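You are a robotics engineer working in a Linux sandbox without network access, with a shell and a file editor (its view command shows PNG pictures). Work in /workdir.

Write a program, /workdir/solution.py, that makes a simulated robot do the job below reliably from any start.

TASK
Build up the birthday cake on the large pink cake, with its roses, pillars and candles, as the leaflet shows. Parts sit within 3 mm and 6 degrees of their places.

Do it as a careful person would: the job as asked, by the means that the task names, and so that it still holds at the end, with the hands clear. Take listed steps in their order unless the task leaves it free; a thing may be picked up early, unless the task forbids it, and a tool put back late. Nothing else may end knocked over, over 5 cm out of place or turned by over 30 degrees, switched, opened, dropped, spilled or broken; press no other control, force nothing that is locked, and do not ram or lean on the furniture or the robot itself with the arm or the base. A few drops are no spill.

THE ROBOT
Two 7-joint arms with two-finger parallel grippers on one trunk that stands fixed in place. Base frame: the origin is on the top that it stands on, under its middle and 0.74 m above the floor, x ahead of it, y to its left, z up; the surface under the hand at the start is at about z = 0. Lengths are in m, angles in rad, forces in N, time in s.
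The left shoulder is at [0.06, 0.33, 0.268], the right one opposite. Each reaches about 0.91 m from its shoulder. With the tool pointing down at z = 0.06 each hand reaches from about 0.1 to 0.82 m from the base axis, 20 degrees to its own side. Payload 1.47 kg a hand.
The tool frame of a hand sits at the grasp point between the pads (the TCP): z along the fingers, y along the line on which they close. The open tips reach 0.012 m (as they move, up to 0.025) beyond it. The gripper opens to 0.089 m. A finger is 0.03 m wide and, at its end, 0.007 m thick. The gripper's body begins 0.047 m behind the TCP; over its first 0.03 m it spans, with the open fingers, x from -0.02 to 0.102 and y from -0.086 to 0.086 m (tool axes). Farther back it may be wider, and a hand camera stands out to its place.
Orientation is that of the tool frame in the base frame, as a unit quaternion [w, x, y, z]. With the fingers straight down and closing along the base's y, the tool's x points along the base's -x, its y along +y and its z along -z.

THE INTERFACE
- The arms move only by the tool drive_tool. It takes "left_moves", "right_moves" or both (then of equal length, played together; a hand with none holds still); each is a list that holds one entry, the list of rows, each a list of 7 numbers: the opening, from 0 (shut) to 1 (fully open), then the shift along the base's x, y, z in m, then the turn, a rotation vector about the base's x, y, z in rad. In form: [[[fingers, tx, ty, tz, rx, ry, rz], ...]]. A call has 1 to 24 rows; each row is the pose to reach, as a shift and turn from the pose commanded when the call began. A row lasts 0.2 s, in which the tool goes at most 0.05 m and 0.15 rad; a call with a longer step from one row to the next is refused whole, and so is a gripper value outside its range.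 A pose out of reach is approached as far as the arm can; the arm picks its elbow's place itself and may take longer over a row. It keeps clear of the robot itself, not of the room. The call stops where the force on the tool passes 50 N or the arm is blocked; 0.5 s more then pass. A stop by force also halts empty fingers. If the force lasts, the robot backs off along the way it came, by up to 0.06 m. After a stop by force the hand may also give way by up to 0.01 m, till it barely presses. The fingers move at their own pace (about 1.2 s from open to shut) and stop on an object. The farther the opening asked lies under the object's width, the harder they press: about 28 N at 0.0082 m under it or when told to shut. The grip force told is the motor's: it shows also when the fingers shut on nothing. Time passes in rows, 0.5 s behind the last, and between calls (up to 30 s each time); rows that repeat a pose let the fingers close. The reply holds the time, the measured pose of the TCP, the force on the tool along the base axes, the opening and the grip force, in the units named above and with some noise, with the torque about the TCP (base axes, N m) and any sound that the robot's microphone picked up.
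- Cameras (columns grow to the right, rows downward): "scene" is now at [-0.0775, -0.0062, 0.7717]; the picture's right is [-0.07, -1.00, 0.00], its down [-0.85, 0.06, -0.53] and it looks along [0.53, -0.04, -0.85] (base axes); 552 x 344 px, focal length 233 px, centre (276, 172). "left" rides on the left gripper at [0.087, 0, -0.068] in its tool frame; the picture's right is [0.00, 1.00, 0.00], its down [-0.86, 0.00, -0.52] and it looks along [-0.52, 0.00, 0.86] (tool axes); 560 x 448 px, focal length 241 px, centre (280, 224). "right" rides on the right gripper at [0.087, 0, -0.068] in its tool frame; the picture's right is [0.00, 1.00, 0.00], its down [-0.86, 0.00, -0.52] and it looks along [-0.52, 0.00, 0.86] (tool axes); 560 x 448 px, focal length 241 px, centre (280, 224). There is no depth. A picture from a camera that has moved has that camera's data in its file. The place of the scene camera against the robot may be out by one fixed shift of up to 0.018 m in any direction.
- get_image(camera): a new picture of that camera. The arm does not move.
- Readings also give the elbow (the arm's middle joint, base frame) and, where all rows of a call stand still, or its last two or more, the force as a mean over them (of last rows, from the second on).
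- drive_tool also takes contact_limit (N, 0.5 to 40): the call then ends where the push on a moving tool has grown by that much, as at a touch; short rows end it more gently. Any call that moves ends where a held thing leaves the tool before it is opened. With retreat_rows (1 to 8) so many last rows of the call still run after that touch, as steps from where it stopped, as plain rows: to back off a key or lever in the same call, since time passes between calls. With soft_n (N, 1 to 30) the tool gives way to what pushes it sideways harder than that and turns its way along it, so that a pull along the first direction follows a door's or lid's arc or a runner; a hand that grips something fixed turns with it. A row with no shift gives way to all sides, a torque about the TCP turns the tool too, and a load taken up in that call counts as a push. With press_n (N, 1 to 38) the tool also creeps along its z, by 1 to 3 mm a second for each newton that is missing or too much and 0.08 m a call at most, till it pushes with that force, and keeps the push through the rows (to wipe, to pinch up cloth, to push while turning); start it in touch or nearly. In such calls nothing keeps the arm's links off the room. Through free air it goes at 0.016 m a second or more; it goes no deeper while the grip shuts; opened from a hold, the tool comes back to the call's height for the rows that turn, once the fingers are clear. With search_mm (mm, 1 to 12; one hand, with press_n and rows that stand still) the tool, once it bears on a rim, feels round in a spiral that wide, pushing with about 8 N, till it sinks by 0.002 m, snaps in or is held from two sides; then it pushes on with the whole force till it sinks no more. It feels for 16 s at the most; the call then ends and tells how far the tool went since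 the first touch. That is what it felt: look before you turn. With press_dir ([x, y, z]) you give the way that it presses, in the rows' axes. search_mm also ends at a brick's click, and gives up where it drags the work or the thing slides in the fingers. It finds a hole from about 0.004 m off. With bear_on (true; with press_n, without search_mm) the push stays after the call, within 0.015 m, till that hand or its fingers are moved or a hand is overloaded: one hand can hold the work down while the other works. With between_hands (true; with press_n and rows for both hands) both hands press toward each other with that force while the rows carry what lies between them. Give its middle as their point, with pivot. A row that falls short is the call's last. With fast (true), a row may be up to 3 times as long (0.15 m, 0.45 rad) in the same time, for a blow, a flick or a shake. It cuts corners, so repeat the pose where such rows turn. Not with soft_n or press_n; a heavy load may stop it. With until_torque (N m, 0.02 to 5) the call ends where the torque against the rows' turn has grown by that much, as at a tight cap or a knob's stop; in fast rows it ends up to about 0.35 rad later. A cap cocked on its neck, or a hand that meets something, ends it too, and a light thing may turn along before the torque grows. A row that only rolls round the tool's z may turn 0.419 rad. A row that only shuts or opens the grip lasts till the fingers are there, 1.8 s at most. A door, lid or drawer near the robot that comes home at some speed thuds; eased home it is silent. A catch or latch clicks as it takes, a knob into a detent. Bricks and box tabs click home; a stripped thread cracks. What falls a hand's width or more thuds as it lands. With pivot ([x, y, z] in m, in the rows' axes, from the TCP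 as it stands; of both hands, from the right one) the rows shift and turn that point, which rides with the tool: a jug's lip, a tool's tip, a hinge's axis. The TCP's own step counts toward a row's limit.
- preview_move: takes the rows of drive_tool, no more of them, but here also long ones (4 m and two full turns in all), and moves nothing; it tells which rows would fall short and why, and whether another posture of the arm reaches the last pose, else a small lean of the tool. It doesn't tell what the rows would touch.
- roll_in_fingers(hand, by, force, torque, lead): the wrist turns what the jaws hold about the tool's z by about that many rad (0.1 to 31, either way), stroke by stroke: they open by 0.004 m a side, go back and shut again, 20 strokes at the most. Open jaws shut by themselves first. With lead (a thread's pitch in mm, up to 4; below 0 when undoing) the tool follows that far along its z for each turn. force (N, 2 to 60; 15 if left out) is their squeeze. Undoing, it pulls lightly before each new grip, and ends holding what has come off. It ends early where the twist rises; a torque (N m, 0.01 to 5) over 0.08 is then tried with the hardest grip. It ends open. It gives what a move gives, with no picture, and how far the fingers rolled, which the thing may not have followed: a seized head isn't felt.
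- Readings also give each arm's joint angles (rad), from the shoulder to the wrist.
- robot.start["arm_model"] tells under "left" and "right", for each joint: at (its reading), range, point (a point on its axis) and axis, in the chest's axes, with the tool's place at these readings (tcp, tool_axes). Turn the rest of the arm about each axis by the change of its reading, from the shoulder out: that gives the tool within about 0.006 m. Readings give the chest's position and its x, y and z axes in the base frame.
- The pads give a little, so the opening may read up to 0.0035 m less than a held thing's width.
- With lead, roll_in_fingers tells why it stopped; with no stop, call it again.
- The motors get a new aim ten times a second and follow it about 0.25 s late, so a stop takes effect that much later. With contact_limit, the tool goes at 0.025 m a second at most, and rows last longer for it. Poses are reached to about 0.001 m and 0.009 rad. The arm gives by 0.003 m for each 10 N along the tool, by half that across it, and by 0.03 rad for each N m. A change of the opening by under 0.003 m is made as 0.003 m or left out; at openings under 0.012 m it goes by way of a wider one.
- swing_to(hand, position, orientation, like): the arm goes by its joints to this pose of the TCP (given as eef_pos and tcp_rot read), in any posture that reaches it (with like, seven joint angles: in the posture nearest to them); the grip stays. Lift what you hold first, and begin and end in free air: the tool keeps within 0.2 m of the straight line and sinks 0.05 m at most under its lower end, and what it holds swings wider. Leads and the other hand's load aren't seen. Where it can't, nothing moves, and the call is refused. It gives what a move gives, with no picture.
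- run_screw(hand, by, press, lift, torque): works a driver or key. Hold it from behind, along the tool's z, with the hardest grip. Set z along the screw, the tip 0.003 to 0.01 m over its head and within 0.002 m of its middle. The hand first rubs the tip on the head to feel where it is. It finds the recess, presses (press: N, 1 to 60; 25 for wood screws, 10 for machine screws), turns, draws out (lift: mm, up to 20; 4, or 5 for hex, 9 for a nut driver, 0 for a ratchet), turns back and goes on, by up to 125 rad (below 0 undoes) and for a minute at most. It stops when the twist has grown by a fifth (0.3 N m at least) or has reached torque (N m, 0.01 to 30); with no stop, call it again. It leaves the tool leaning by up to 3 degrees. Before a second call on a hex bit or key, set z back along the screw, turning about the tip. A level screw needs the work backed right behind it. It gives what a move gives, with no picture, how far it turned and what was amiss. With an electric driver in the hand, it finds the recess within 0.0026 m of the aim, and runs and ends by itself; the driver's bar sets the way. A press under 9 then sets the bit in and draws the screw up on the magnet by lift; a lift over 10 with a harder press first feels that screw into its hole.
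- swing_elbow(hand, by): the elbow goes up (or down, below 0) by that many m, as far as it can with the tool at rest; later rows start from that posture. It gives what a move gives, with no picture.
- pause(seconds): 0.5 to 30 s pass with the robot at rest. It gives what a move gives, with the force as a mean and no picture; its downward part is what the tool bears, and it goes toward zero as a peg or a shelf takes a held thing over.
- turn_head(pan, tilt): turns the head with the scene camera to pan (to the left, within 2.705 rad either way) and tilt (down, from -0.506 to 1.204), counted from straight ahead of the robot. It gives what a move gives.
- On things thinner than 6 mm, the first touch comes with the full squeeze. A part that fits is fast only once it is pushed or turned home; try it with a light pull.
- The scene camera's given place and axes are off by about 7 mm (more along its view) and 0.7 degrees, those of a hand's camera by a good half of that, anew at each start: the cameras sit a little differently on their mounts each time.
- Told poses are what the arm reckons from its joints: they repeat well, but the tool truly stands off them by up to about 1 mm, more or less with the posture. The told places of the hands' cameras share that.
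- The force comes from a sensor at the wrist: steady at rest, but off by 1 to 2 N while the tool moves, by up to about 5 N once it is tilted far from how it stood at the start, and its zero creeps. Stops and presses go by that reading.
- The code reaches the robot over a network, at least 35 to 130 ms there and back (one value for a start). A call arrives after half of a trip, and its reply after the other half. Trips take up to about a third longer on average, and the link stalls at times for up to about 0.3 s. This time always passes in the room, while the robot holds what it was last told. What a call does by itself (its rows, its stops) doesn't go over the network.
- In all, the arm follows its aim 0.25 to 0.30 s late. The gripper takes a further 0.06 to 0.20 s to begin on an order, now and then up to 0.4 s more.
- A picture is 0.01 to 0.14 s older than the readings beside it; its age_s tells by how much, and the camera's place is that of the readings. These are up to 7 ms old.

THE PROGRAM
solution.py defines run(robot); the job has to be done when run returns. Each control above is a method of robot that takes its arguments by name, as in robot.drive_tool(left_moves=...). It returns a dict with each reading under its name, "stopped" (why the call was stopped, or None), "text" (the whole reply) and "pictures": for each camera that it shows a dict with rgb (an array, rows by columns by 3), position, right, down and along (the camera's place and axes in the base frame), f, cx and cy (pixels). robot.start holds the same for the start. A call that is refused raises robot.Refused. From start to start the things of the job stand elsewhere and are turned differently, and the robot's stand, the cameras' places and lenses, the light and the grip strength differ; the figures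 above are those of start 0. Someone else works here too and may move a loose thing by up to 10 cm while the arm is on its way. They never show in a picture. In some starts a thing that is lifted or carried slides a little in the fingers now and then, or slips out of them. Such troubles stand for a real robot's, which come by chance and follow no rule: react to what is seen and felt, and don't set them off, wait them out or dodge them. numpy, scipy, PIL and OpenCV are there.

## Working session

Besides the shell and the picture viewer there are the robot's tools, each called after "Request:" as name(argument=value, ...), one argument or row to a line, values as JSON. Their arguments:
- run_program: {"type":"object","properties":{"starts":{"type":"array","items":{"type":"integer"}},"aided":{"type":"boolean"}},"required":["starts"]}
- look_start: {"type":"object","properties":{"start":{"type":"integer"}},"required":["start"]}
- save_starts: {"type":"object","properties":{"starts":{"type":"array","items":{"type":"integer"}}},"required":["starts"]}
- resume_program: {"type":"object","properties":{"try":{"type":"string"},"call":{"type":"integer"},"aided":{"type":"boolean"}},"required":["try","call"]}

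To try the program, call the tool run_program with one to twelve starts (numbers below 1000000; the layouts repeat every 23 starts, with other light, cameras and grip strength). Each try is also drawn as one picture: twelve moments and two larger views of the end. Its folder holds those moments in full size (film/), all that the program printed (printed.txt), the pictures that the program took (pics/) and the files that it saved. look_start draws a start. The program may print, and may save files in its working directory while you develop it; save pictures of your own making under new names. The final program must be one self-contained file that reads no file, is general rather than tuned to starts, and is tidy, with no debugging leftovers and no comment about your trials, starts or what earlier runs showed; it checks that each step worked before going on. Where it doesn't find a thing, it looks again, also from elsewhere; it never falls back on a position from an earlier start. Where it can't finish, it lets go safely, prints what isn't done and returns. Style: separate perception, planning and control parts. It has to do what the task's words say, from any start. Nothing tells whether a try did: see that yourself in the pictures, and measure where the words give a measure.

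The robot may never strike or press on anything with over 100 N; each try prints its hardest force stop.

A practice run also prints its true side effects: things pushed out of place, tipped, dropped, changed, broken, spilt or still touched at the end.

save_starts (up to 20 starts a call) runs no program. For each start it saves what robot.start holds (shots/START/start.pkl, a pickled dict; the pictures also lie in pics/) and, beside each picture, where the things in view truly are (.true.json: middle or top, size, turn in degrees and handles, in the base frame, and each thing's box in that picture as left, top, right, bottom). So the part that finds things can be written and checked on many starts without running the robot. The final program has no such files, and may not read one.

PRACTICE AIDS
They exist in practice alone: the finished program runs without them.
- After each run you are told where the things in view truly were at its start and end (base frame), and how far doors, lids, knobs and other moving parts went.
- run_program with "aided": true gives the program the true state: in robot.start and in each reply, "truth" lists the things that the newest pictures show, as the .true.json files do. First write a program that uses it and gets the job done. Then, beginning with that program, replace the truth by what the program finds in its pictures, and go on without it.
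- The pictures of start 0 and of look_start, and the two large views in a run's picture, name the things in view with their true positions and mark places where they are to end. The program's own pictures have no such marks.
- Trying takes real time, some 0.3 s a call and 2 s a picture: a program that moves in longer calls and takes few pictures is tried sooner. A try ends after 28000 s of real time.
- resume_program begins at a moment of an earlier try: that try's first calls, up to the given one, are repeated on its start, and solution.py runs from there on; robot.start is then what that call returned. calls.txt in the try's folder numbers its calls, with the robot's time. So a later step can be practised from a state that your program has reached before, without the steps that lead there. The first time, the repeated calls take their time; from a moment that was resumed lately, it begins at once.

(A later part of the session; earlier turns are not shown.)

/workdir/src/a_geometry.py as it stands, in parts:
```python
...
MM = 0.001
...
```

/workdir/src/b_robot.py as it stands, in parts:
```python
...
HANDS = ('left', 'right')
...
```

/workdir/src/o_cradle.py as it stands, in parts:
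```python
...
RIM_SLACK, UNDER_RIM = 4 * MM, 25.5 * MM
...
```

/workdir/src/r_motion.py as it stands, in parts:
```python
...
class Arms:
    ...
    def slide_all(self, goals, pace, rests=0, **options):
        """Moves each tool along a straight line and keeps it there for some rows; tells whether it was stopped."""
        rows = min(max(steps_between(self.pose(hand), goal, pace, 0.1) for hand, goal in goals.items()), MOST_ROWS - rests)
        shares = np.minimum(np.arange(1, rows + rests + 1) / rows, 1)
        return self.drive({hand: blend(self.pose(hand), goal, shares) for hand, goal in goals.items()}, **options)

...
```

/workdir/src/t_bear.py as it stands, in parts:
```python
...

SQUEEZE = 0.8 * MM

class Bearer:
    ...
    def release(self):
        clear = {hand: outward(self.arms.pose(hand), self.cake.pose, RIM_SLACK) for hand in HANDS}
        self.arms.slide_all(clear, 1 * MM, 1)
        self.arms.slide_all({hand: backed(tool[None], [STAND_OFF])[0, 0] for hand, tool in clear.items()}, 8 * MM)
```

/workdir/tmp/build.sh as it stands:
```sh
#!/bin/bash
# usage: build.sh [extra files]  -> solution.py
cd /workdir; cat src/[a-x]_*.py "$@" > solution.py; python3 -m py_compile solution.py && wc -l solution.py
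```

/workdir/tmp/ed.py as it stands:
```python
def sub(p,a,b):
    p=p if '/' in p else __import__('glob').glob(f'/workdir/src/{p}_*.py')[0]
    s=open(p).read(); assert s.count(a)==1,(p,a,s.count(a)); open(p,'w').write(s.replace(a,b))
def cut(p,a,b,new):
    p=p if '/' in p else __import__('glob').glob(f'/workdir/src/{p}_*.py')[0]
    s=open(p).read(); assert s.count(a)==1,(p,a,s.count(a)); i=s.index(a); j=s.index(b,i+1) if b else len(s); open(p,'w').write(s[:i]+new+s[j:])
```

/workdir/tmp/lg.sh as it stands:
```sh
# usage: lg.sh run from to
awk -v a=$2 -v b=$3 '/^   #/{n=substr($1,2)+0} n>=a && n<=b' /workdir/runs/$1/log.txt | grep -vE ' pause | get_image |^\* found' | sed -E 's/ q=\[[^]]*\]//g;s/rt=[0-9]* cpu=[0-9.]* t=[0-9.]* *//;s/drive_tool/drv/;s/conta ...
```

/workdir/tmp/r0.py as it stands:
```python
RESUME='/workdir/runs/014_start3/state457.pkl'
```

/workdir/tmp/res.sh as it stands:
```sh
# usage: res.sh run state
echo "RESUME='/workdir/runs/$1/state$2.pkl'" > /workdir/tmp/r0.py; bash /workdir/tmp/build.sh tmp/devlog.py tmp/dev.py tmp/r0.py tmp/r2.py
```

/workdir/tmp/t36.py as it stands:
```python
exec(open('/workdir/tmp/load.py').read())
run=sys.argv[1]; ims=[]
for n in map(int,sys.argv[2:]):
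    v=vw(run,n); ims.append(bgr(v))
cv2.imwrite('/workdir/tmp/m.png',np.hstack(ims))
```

```bash
cd /workdir; grep '^\* X' runs/016_start3/log.txt
```

```text
* X in t 716.3 [-0.12  0.81  0.19] [ 0.01 -1.45  0.21] sep 164.2 z 38.6 
* X in t 718.7 [-0.07  1.48  0.31] [ 0.01 -1.85  0.39] sep 162.5 z 38.6 
* X in t 721.1 [-0.08  1.59  0.34] [ 0.06 -1.96  0.31] sep 160.6 z 38.6 
* X in t 723.5 [-0.18  2.05  0.06] [ 0.05 -2.4   0.09] sep 159.3 z 38.6 
* X in t 725.7 [-0.17  2.67  0.22] [-0.03 -3.62 -0.34] sep 157.9 z 38.6 
* X in t 728.1 [-0.01  3.45 -0.01] [-0.22 -4.2   0.38] sep 155.6 z 38.5 
* X closed t 729.2 [0.15 2.66 0.39] [-0.24 -3.29 -0.29] sep 155.2 z 38.6 ([0.215, 0.131, 0.066], 0, 136.0, [0.037, 0.094])
* X hold t 733.8 [-0.31  1.91 -1.55] [-0.22 -2.5  -1.07] sep 154.3 z 52.2 ([0.215, 0.131, 0.079], 0, 136.0, [0.051, 0.107])
* X hold t 739.7 [-0.35  1.37 -1.56] [-0.2  -1.92 -1.12] sep 154.2 z 52.1 ([0.215, 0.131, 0.079], 0, 136.0, [0.051, 0.107])
* X hold t 745.6 [-0.37  1.34 -1.64] [-0.21 -1.92 -1.09] sep 154.2 z 52.1 ([0.215, 0.131, 0.079], 0, 136.0, [0.051, 0.106])
* X hold t 751.5 [-0.39  1.37 -1.6 ] [-0.23 -1.91 -1.14] sep 154.2 z 52.1 ([0.215, 0.131, 0.079], 0, 136.0, [0.051, 0.106])
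* X hold t 757.4 [-0.4   1.33 -1.6 ] [-0.19 -1.86 -1.17] sep 154.1 z 52.1 ([0.215, 0.131, 0.079], 0, 136.0, [0.051, 0.106])
* X in t 764.5 [-0.38  2.51 -1.59] [-0.05 -3.1  -1.18] sep 153.4 z 52.9 ([0.214, 0.131, 0.078], 1, 136.0, [0.05, 0.107])
* X in t 767.1 [-0.41  2.77 -1.57] [ 0.07 -3.38 -1.23] sep 152.2 z 52.6 ([0.214, 0.131, 0.078], 1, 135.0, [0.049, 0.106])
* X in t 769.6 [-0.42  4.39 -1.51] [ 0.09 -4.89 -1.32] sep 150.9 z 52.1 ([0.214, 0.131, 0.076], 1, 135.0, [0.048, 0.105])
* X in t 771.9 [-0.3   4.51 -1.42] [-0.07 -4.92 -1.36] sep 149.1 z 52.4 ([0.214, 0.131, 0.076], 1, 136.0, [0.048, 0.105])
* X in t 774.5 [-0.13  5.7  -1.36] [-0.12 -6.3  -1.24] sep 147.6 z 52.8 ([0.213, 0.13, 0.076], 1, 136.0, [0.047, 0.105])
* X hold t 781.4 [-0.16  5.41 -1.38] [-0.13 -5.98 -1.25] sep 147.5 z 52.8 ([0.213, 0.13, 0.076], 1, 136.0, [0.047, 0.105])
* X hold t 788.2 [-0.19  5.36 -1.41] [-0.11 -5.95 -1.23] sep 147.4 z 52.8 ([0.213, 0.13, 0.076], 1, 136.0, [0.047, 0.105])
* X hold t 795.1 [-0.21  5.32 -1.4 ] [-0.07 -5.92 -1.26] sep 147.4 z 52.8 ([0.213, 0.13, 0.076], 1, 136.0, [0.047, 0.105])
* X hold t 802.0 [-0.16  5.32 -1.4 ] [-0.07 -5.89 -1.24] sep 147.4 z 52.8 ([0.213, 0.13, 0.076], 1, 136.0, [0.047, 0.105])
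```

```bash
cd /workdir; grep -E "drive_tool" runs/016_start3/log.txt | grep -oE "w=[0-9.]+" | tr '\n' ' '; python3 tmp/t36.py 016_start3 $(ls runs/016_start3/view* | sed 's/.*view//;s/.pkl//' | sort -n | sed -n '2p;$p'); python3 - <<'E'
import cv2,numpy as np
a=cv2.imread('/workdir/tmp/m.png'); f=cv2.imread('/workdir/runs/016_start3/film.png')
c=[cv2.resize(a[220:400,130+k*560:430+k*560],None,fx=2,fy=2,interpolation=cv2.INTER_CUBIC) for k in (0,1)]
cv2.imwrite('/workdir/tmp/m.png',np.hstack(c))
E
```

```text
w=0.0547 w=0.0547 w=0.0547 w=0.0547 w=0.0547 w=0.0547 w=0.0547 w=0.0547 w=0.0547 w=0.0547 w=0.0547 w=0.0547 w=0.0547 w=0.0547 w=0.0547 w=0.0547 w=0.0547 w=0.0547 w=0.0547 w=0.0552 w=0.0547 w=0.0547 w=0.0547 w=0.0547 w=0.0547 w=0.0547 w=0.0547 w=0.0547 w=0.0547 w=0.0547 w=0.0547 w=0.0547 
```

View /workdir/tmp/m.png

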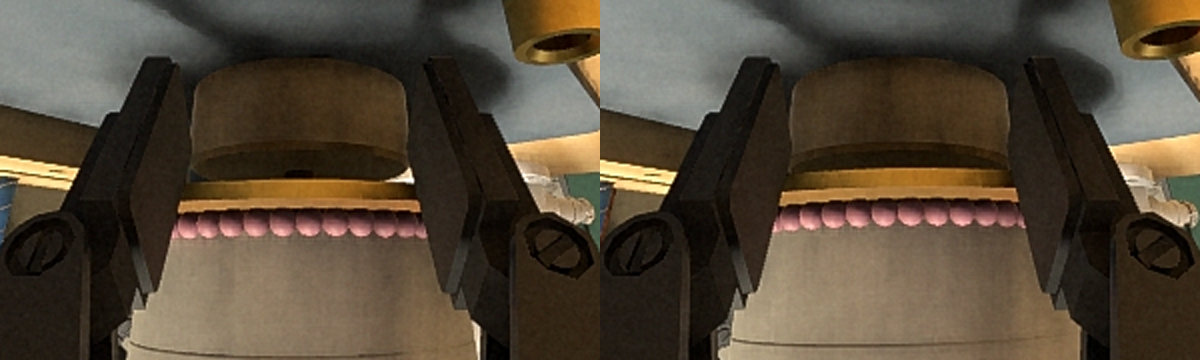

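```bash
cd /workdir; cat > tmp/e.py <<'E'
exec(open('/workdir/tmp/ed.py').read())
sub('t',"SQUEEZE = 0.8 * MM","SQUEEZE = 5.5 * MM")
sub('t',"self.cake.pose, RIM_SLACK) for hand in HANDS}\n        self.arms.slide_all(clear, 1 * MM, 1)","self.cake.pose, SQUEEZE + RIM_SLACK) for hand in HANDS}\n        self.arms.slide_all(clear, 1.5 * MM, 1)")
E
python3 tmp/e.py; bash tmp/res.sh 014_start3 457
```

```text
2527 solution.py
```

Request:
resume_program(
  try="014_start3",
  call=457,
  aided=true,
)

```text
start 3: the program ran to its end; ended at 1666 s after 655 calls; force stops 0; side effects: none; picture: runs/017_start3/film.png
truly, at the start (base frame, m): large pink cake middle [0.463, -0.032, 0.049], turned 135.0 degrees; spiked cake pillar middle [0.429, -0.236, 0.014], turned -23.0 degrees; spiked cake pillar middle [0.404, -0.177, 0.019], turned 152.0 degrees; spiked cake pillar middle [0.569, -0.234, 0.021], turned 46.0 degrees; spiked cake pillar middle [0.578, -0.368, 0.036], turned -131.0 degrees; red sugar rose middle [0.679, -0.401, 0.029], turned -12.0 degrees; yellow sugar rose middle [0.82, -0.166, 0.019], turned -25.0 degrees; red sugar rose middle [0.761, -0.314, 0.029], turned -71.0 degrees; yellow sugar rose middle [0.632, -0.3, 0.029], turned 85.0 degrees; red sugar rose middle [0.648, -0.007, 0.029], turned 141.0 degrees; yellow sugar rose middle [0.689, -0.061, 0.029], turned -42.0 degrees; separator plate middle [0.598, -0.166, 0.03], turned 135.0 degrees; small white cake middle [0.216, 0.131, 0.066], turned 135.0 degrees; gold candle holder middle [0.487, 0.142, 0.027], turned 162.0 degrees; blue twist candle middle [0.392, 0.202, 0.039], turned 135.0 degrees; gold candle holder middle [0.18, 0.026, 0.017], turned 130.0 degrees
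truly, at the end (base frame, m): large pink cake middle [0.463, -0.032, 0.049], turned 135.0 degrees; spiked cake pillar middle [0.463, -0.072, 0.101], turned -112.0 degrees; spiked cake pillar middle [0.423, -0.032, 0.101], turned -65.0 degrees; red sugar rose middle [0.41, 0.021, 0.086], turned 144.0 degrees; yellow sugar rose middle [0.482, 0.041, 0.086], turned 104.0 degrees; red sugar rose middle [0.444, -0.104, 0.086], turned -54.0 degrees; yellow sugar rose middle [0.391, -0.051, 0.086], turned -23.0 degrees; red sugar rose middle [0.535, -0.012, 0.086], turned 55.0 degrees; yellow sugar rose middle [0.516, -0.084, 0.086], turned -6.0 degrees; small white cake middle [0.465, -0.032, 0.17], turned 137.0 degrees; gold candle holder middle [0.435, -0.033, 0.196], turned -106.0 degrees; blue twist candle middle [0.495, -0.032, 0.229], turned 101.0 degrees; gold candle holder middle [0.466, -0.063, 0.196], turned 121.0 degrees; blue twist candle middle [0.466, -0.063, 0.229], turned 174.0 degrees; gold candle holder middle [0.495, -0.032, 0.196], turned -140.0 degrees; blue twist candle middle [0.465, -0.002, 0.229], turned 83.0 degrees
ne 2248, in advance
    thing, pick, put = self.choose(seats)
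                       ~~~~~~~~~~~^^^^^^^
  File "solution.py", line 2465, in g
    r=f(*a,**k)
  File "solution.py", line 2277, in choose
    raise Setback(f'no way to take a {parts[0].name}')
<run_path>.Setback: no way to take a candle
```

```bash
cd /workdir; bash tmp/lg.sh 017_start3 481 520 175 | grep -v "^ #" | head -40; python3 tmp/sum.py 017
```

```text
* weight -0.73 [-0.38 -0.1 0.24] [-0.03 -0.35 0.49]
* weight 2.63 [-0.27 2.35 -1.48] [-0.12 -3.22 -1.15] at [0.216 0.131 0.08 ] err [ 1.5 -0.5 2.6] tilt 0/1
* MOVED small white cake [0.216 0.131 0.066] [0.214 0.132 0.077] 1 None
* weight 2.8 [-0.21 2.8 -1.7 ] [-0.33 -3.34 -1.1 ] at [0.215 0.131 0.232] err [1.4 0.4 4.5] tilt 0/1
* weight 2.62 [-0.21 2.52 -1.57] [-0.3 -3.13 -1.05] at [ 0.463 -0.031 0.232] err [1.6 0.4 4.9] tilt 0/1
* MOVED small white cake [0.214 0.132 0.077] [ 0.461 -0.031 0.194] 1 None
* weight 2.43 [-0.34 1.86 -1.39] [-0.04 -2.43 -1.04] at [ 0.463 -0.031 0.2 ] err [ 1.9 -0.1 5.7] tilt 0/1
* weight 2.5 [-0.14 1.18 -1.49] [ 0.06 -1.94 -1.01] at [ 0.463 -0.031 0.189] err [ 1.8 -0.1 5.1] tilt 0/1
* weight 2.67 [-0.35 2.17 -1.44] [-0.27 -3.04 -1.23] at [ 0.463 -0.031 0.181] err [1.7 0.3 5.3] tilt 0/1
* weight -0.15 [-0.08 2.73 0.41] [-0.14 -3.06 -0.26] at [ 0.463 -0.031 0.174] err [ 2.2 -0.2 4.4] tilt 0/0
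* weight 0.55 [-0.49 0.61 -0.24] [-0.32 -1.08 -0.31] at [ 0.463 -0.031 0.169] err [ 1.1 -0.1 -1.5] tilt 0/0
* MOVED small white cake [ 0.461 -0.031 0.194] [ 0.462 -0.031 0.17 ] 0 None
* motion [-0.7 0.3 -0.3] 0.6 fit 0.55
* small at [ 0.462 -0.031 0.169] err [-0.1 0.3 -0.9] tilt 0/0
== STATE 517 holder 4 t=790.3 rt=161
* inspect holder at [0.239 0.346 0.016] err [-0.3 0.9 -1. ] tilt 0/0
3: MOVED(small)@485 MOVED(small)@496 touch5@506 MOVED(small)@508 held(2.0,5/0,0.44)@544 held(1.7,1/5,0.41)@550 touch3@553 held(1.4,0/6,0.40)@559 touch3@562 held(1.3,1/6,0.42)@568 touch3@571 held(1.4,2/7,0.44)@577 touch3@580 [Lost a large cake is missing]@625 held(1.2,7/0,0.42)@650 held(1.7,0/6,0.38)@656 h h h [Lost a large cake is missing]@781 h held(231.5,1/0,0.15)@847 [Lost a candle is missing]@869 c MOVED(small)@959 c [Lost a candle is missing]@971+ c [Setback no way to take a candle]@1112++++++++ END@1112
```

```bash
cd /workdir; bash tmp/lg.sh 017_start3 530 562 140 | grep -vE "sw (left|right)"; echo ...; bash tmp/lg.sh 017_start3 600 720 130 | grep -E "^\* (held|height|SEATED|plan|pressed|TAMP)|TROUBLE|cl=14"
```

```text
* check at [0.239 0.345 0.017] err [-0.2 0.3 0. ] tilt 0/0 530
 #531 drv left n=3 d=[-10.7 4.9 -31.4] p=[0.2437, 0.344, 0.0693] F=[-0.2, -0.1, 0.1] w=0.0307
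 #532 drv cl=4.0 left n=8 d=[ -6.2 1.9 -20.5] p=[0.2376, 0.3456, 0.0484] F=[-0.34, 0.1, -0.01] w=0.0307
 #533 drv left n=1 d=[0. 0. 0.] p=[0.2376, 0.3456, 0.0484] F=[-0.37, 0.06, 0.09] w=0.0157
 #534 drv cl=14.0 left n=3 d=[ 0. 0. 15.] p=[0.2381, 0.3452, 0.0638] F=[-0.2, 0.1, 0.3] w=0.0157
 #535 drv left n=3 d=[-0.6 0.7 30. ] p=[0.2366, 0.3464, 0.0936] F=[-0.3, 0.0, -0.3] w=0.0157
 #539 drv left n=4 d=[ -0.1 0. -31.4] p=[0.4895, -0.0308, 0.2654] F=[0.0, -0.2, 0.0] w=0.0157
* offset left 541 [-0.4 -0.1 0.4] 0.49 d=0.14 el=45
* offset right 544 [-0.4 -0.3 -0.5] 0.6 d=0.15 el=40
* held at [ 0.49 -0.031 0.233] err [-2. -1.4 0.2] tilt 5/0 fit 0.44 moved [ 0.3 -1. -0.7] 5.5
 #545 drv left n=2 d=[-1.8 0.4 -0.3] p=[0.4884, -0.0303, 0.2659] F=[-0.3, 0.0, 0.2] w=0.0157
* offset left 547 [-0.1 0.2 0. ] 0.5 d=0.14 el=49
* offset right 550 [ 0.1 -0.3 -0.1] 0.6 d=0.15 el=40
* held at [ 0.491 -0.031 0.234] err [-1.7 -0.8 -0.3] tilt 1/5 fit 0.41 moved [ 0.1 0.1 -0.1] 0.8
 #551 drv left n=5 d=[ -0.5 -0.1 -16.7] p=[0.4882, -0.0303, 0.2483] F=[-0.18, -0.13, -0.15] w=0.0157
 #552 drv left n=3 d=[-0.3 -0.1 -0.3] p=[0.4879, -0.0303, 0.2483] F=[-0.2, 0.03, 0.02] w=0.0157
 #553 drv cl=3.0 left n=13 d=[ 0. -0.1 -9.6] p=[0.4879, -0.0303, 0.2444] F=[-0.4, 0.3, 0.6] w=0.0157 STOPPED r8 as much as was asked; the co
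 #554 drv left n=3 d=[ 0. -0.1 20.6] p=[0.4873, -0.0303, 0.2646] F=[-0.1, 0.1, 0.1] w=0.0157
* offset left 556 [ 0. -0. -0.] 0.51 d=0.14 el=49
* offset right 559 [ 0.1 -0. 0.1] 0.6 d=0.15 el=40
* held at [ 0.491 -0.03 0.233] err [-1.4 -1.3 -0.4] tilt 0/6 fit 0.40 moved [ 0.3 0.3 -0.1] 0.1
 #560 drv left n=5 d=[ 0.4 -0.4 -15.5] p=[0.4877, -0.0308, 0.2498] F=[-0.26, 0.07, 0.02] w=0.0157
 #561 drv left n=4 d=[ 0. 0.1 -1.7] p=[0.4876, -0.0307, 0.2484] F=[-0.23, 0.13, 0.06] w=0.0157
 #562 drv cl=3.0 left n=14 d=[ 0.1 -0. -9.6] p=[0.4885, -0.0306, 0.2406] F=[-0.2, 0.2, 1.8] w=0.0157 STOPPED r14 as much as was asked; the c
...
 #604 drv cl=14.0 right n=3 d=[ 0. 0. 15.] p=[0.6454, -0.053, 0.0557] F=[0.0, -0.3, 0.5] w=0.0163
* held at [ 0.492 -0.031 0.234] err [0.8 0.2 0.7] tilt 4/1 fit 0.53 moved [1. 0.3 0.4] 3.7
 #618 drv cl=14.0 right n=6 d=[ 0. 0. -4.6] p=[0.4909, -0.05, 0.2232] F=[-0.08, -0.43, 0.67] w=0.0163
* pressed, short -0.8
!! TROUBLE Lost a large cake is missing
* plan holder l b0 t0 w31 c0.4 > l b0 t0 w25 c1.2
 #641 drv cl=14.0 left n=4 d=[ 0. 0. 15.] p=[0.492, -0.0301, 0.2412] F=[-0.2, 0.2, 0.0] w=0.0168
* held at [ 0.493 -0.03 0.235] err [-0.3 -0.4 1.2] tilt 7/0 fit 0.42 moved [-1.4 -0.9 1.5] 6.5
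* held at [ 0.492 -0.031 0.234] err [-0.4 0. 1.7] tilt 0/6 fit 0.38 moved [-0.5 -0.1 0.1] 0.2
 #660 drv cl=14.0 left n=6 d=[ 0. 0. -5.] p=[0.4951, -0.0295, 0.2299] F=[-0.5, -0.33, 0.25] w=0.0168
* pressed, short -0.2
* height 0.0 0.48
* SEATED holder at [ 0.492 -0.03 0.195] err [-0.4 -0.4 -0.9] tilt 0/0
* plan holder l b0 t0 w31 c0.7 > l b0 t0 w25 c1.8
 #680 drv cl=14.0 left n=3 d=[ 0. 0. 15.] p=[0.2861, 0.222, 0.0734] F=[-0.4, 0.3, -0.5] w=0.0157
* held at [ 0.461 -0.002 0.234] err [ 0.3 -0.9 0.4] tilt 2/1 fit 0.46 moved [ 0.6 -1.2 0.6] 2.2
 #693 drv cl=14.0 left n=5 d=[ 0. 0. -4.] p=[0.4616, 0.0015, 0.2306] F=[-0.21, 0.01, -0.15] w=0.0157
* pressed, short -0.3
* height 0.5 0.44
* SEATED holder at [ 0.462 -0.001 0.195] err [ 0.7 -0.7 -0.9] tilt 0/0
* plan holder l b30 t30 w31 c1.0 > l b30 t30 w25 c2.1
 #716 drv cl=14.0 left n=3 d=[ 0. 0. 15.] p=[0.1819, 0.0286, 0.0637] F=[-0.1, -0.1, -0.2] w=0.0163
```

```bash
cd /workdir; wc -l src/*.py; cat tmp/build.sh tmp/res.sh tmp/ed.py; ls
```

```text
   204 src/a_geometry.py
   133 src/b_robot.py
   242 src/c_world.py
   142 src/d_view.py
    72 src/e_scene.py
   108 src/f_cakes.py
   183 src/g_parts.py
    94 src/h_marks.py
   198 src/m_plan.py
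   207 src/n_grasp.py
    74 src/o_cradle.py
   191 src/r_motion.py
   258 src/s_scout.py
    87 src/t_bear.py
   228 src/u_job.py
  2421 total
#!/bin/bash
# usage: build.sh [extra files]  -> solution.py
cd /workdir; cat src/[a-x]_*.py "$@" > solution.py; python3 -m py_compile solution.py && wc -l solution.py
# usage: res.sh run state
echo "RESUME='/workdir/runs/$1/state$2.pkl'" > /workdir/tmp/r0.py; bash /workdir/tmp/build.sh tmp/devlog.py tmp/dev.py tmp/r0.py tmp/r2.py
def sub(p,a,b):
    p=p if '/' in p else __import__('glob').glob(f'/workdir/src/{p}_*.py')[0]
    s=open(p).read(); assert s.count(a)==1,(p,a,s.count(a)); open(p,'w').write(s.replace(a,b))
def cut(p,a,b,new):
    p=p if '/' in p else __import__('glob').glob(f'/workdir/src/{p}_*.py')[0]
    s=open(p).read(); assert s.count(a)==1,(p,a,s.count(a)); i=s.index(a); j=s.index(b,i+1) if b else len(s); open(p,'w').write(s[:i]+new+s[j:])
__pycache__
pics
runs
shots
solution.py
src
start0
tmp
```

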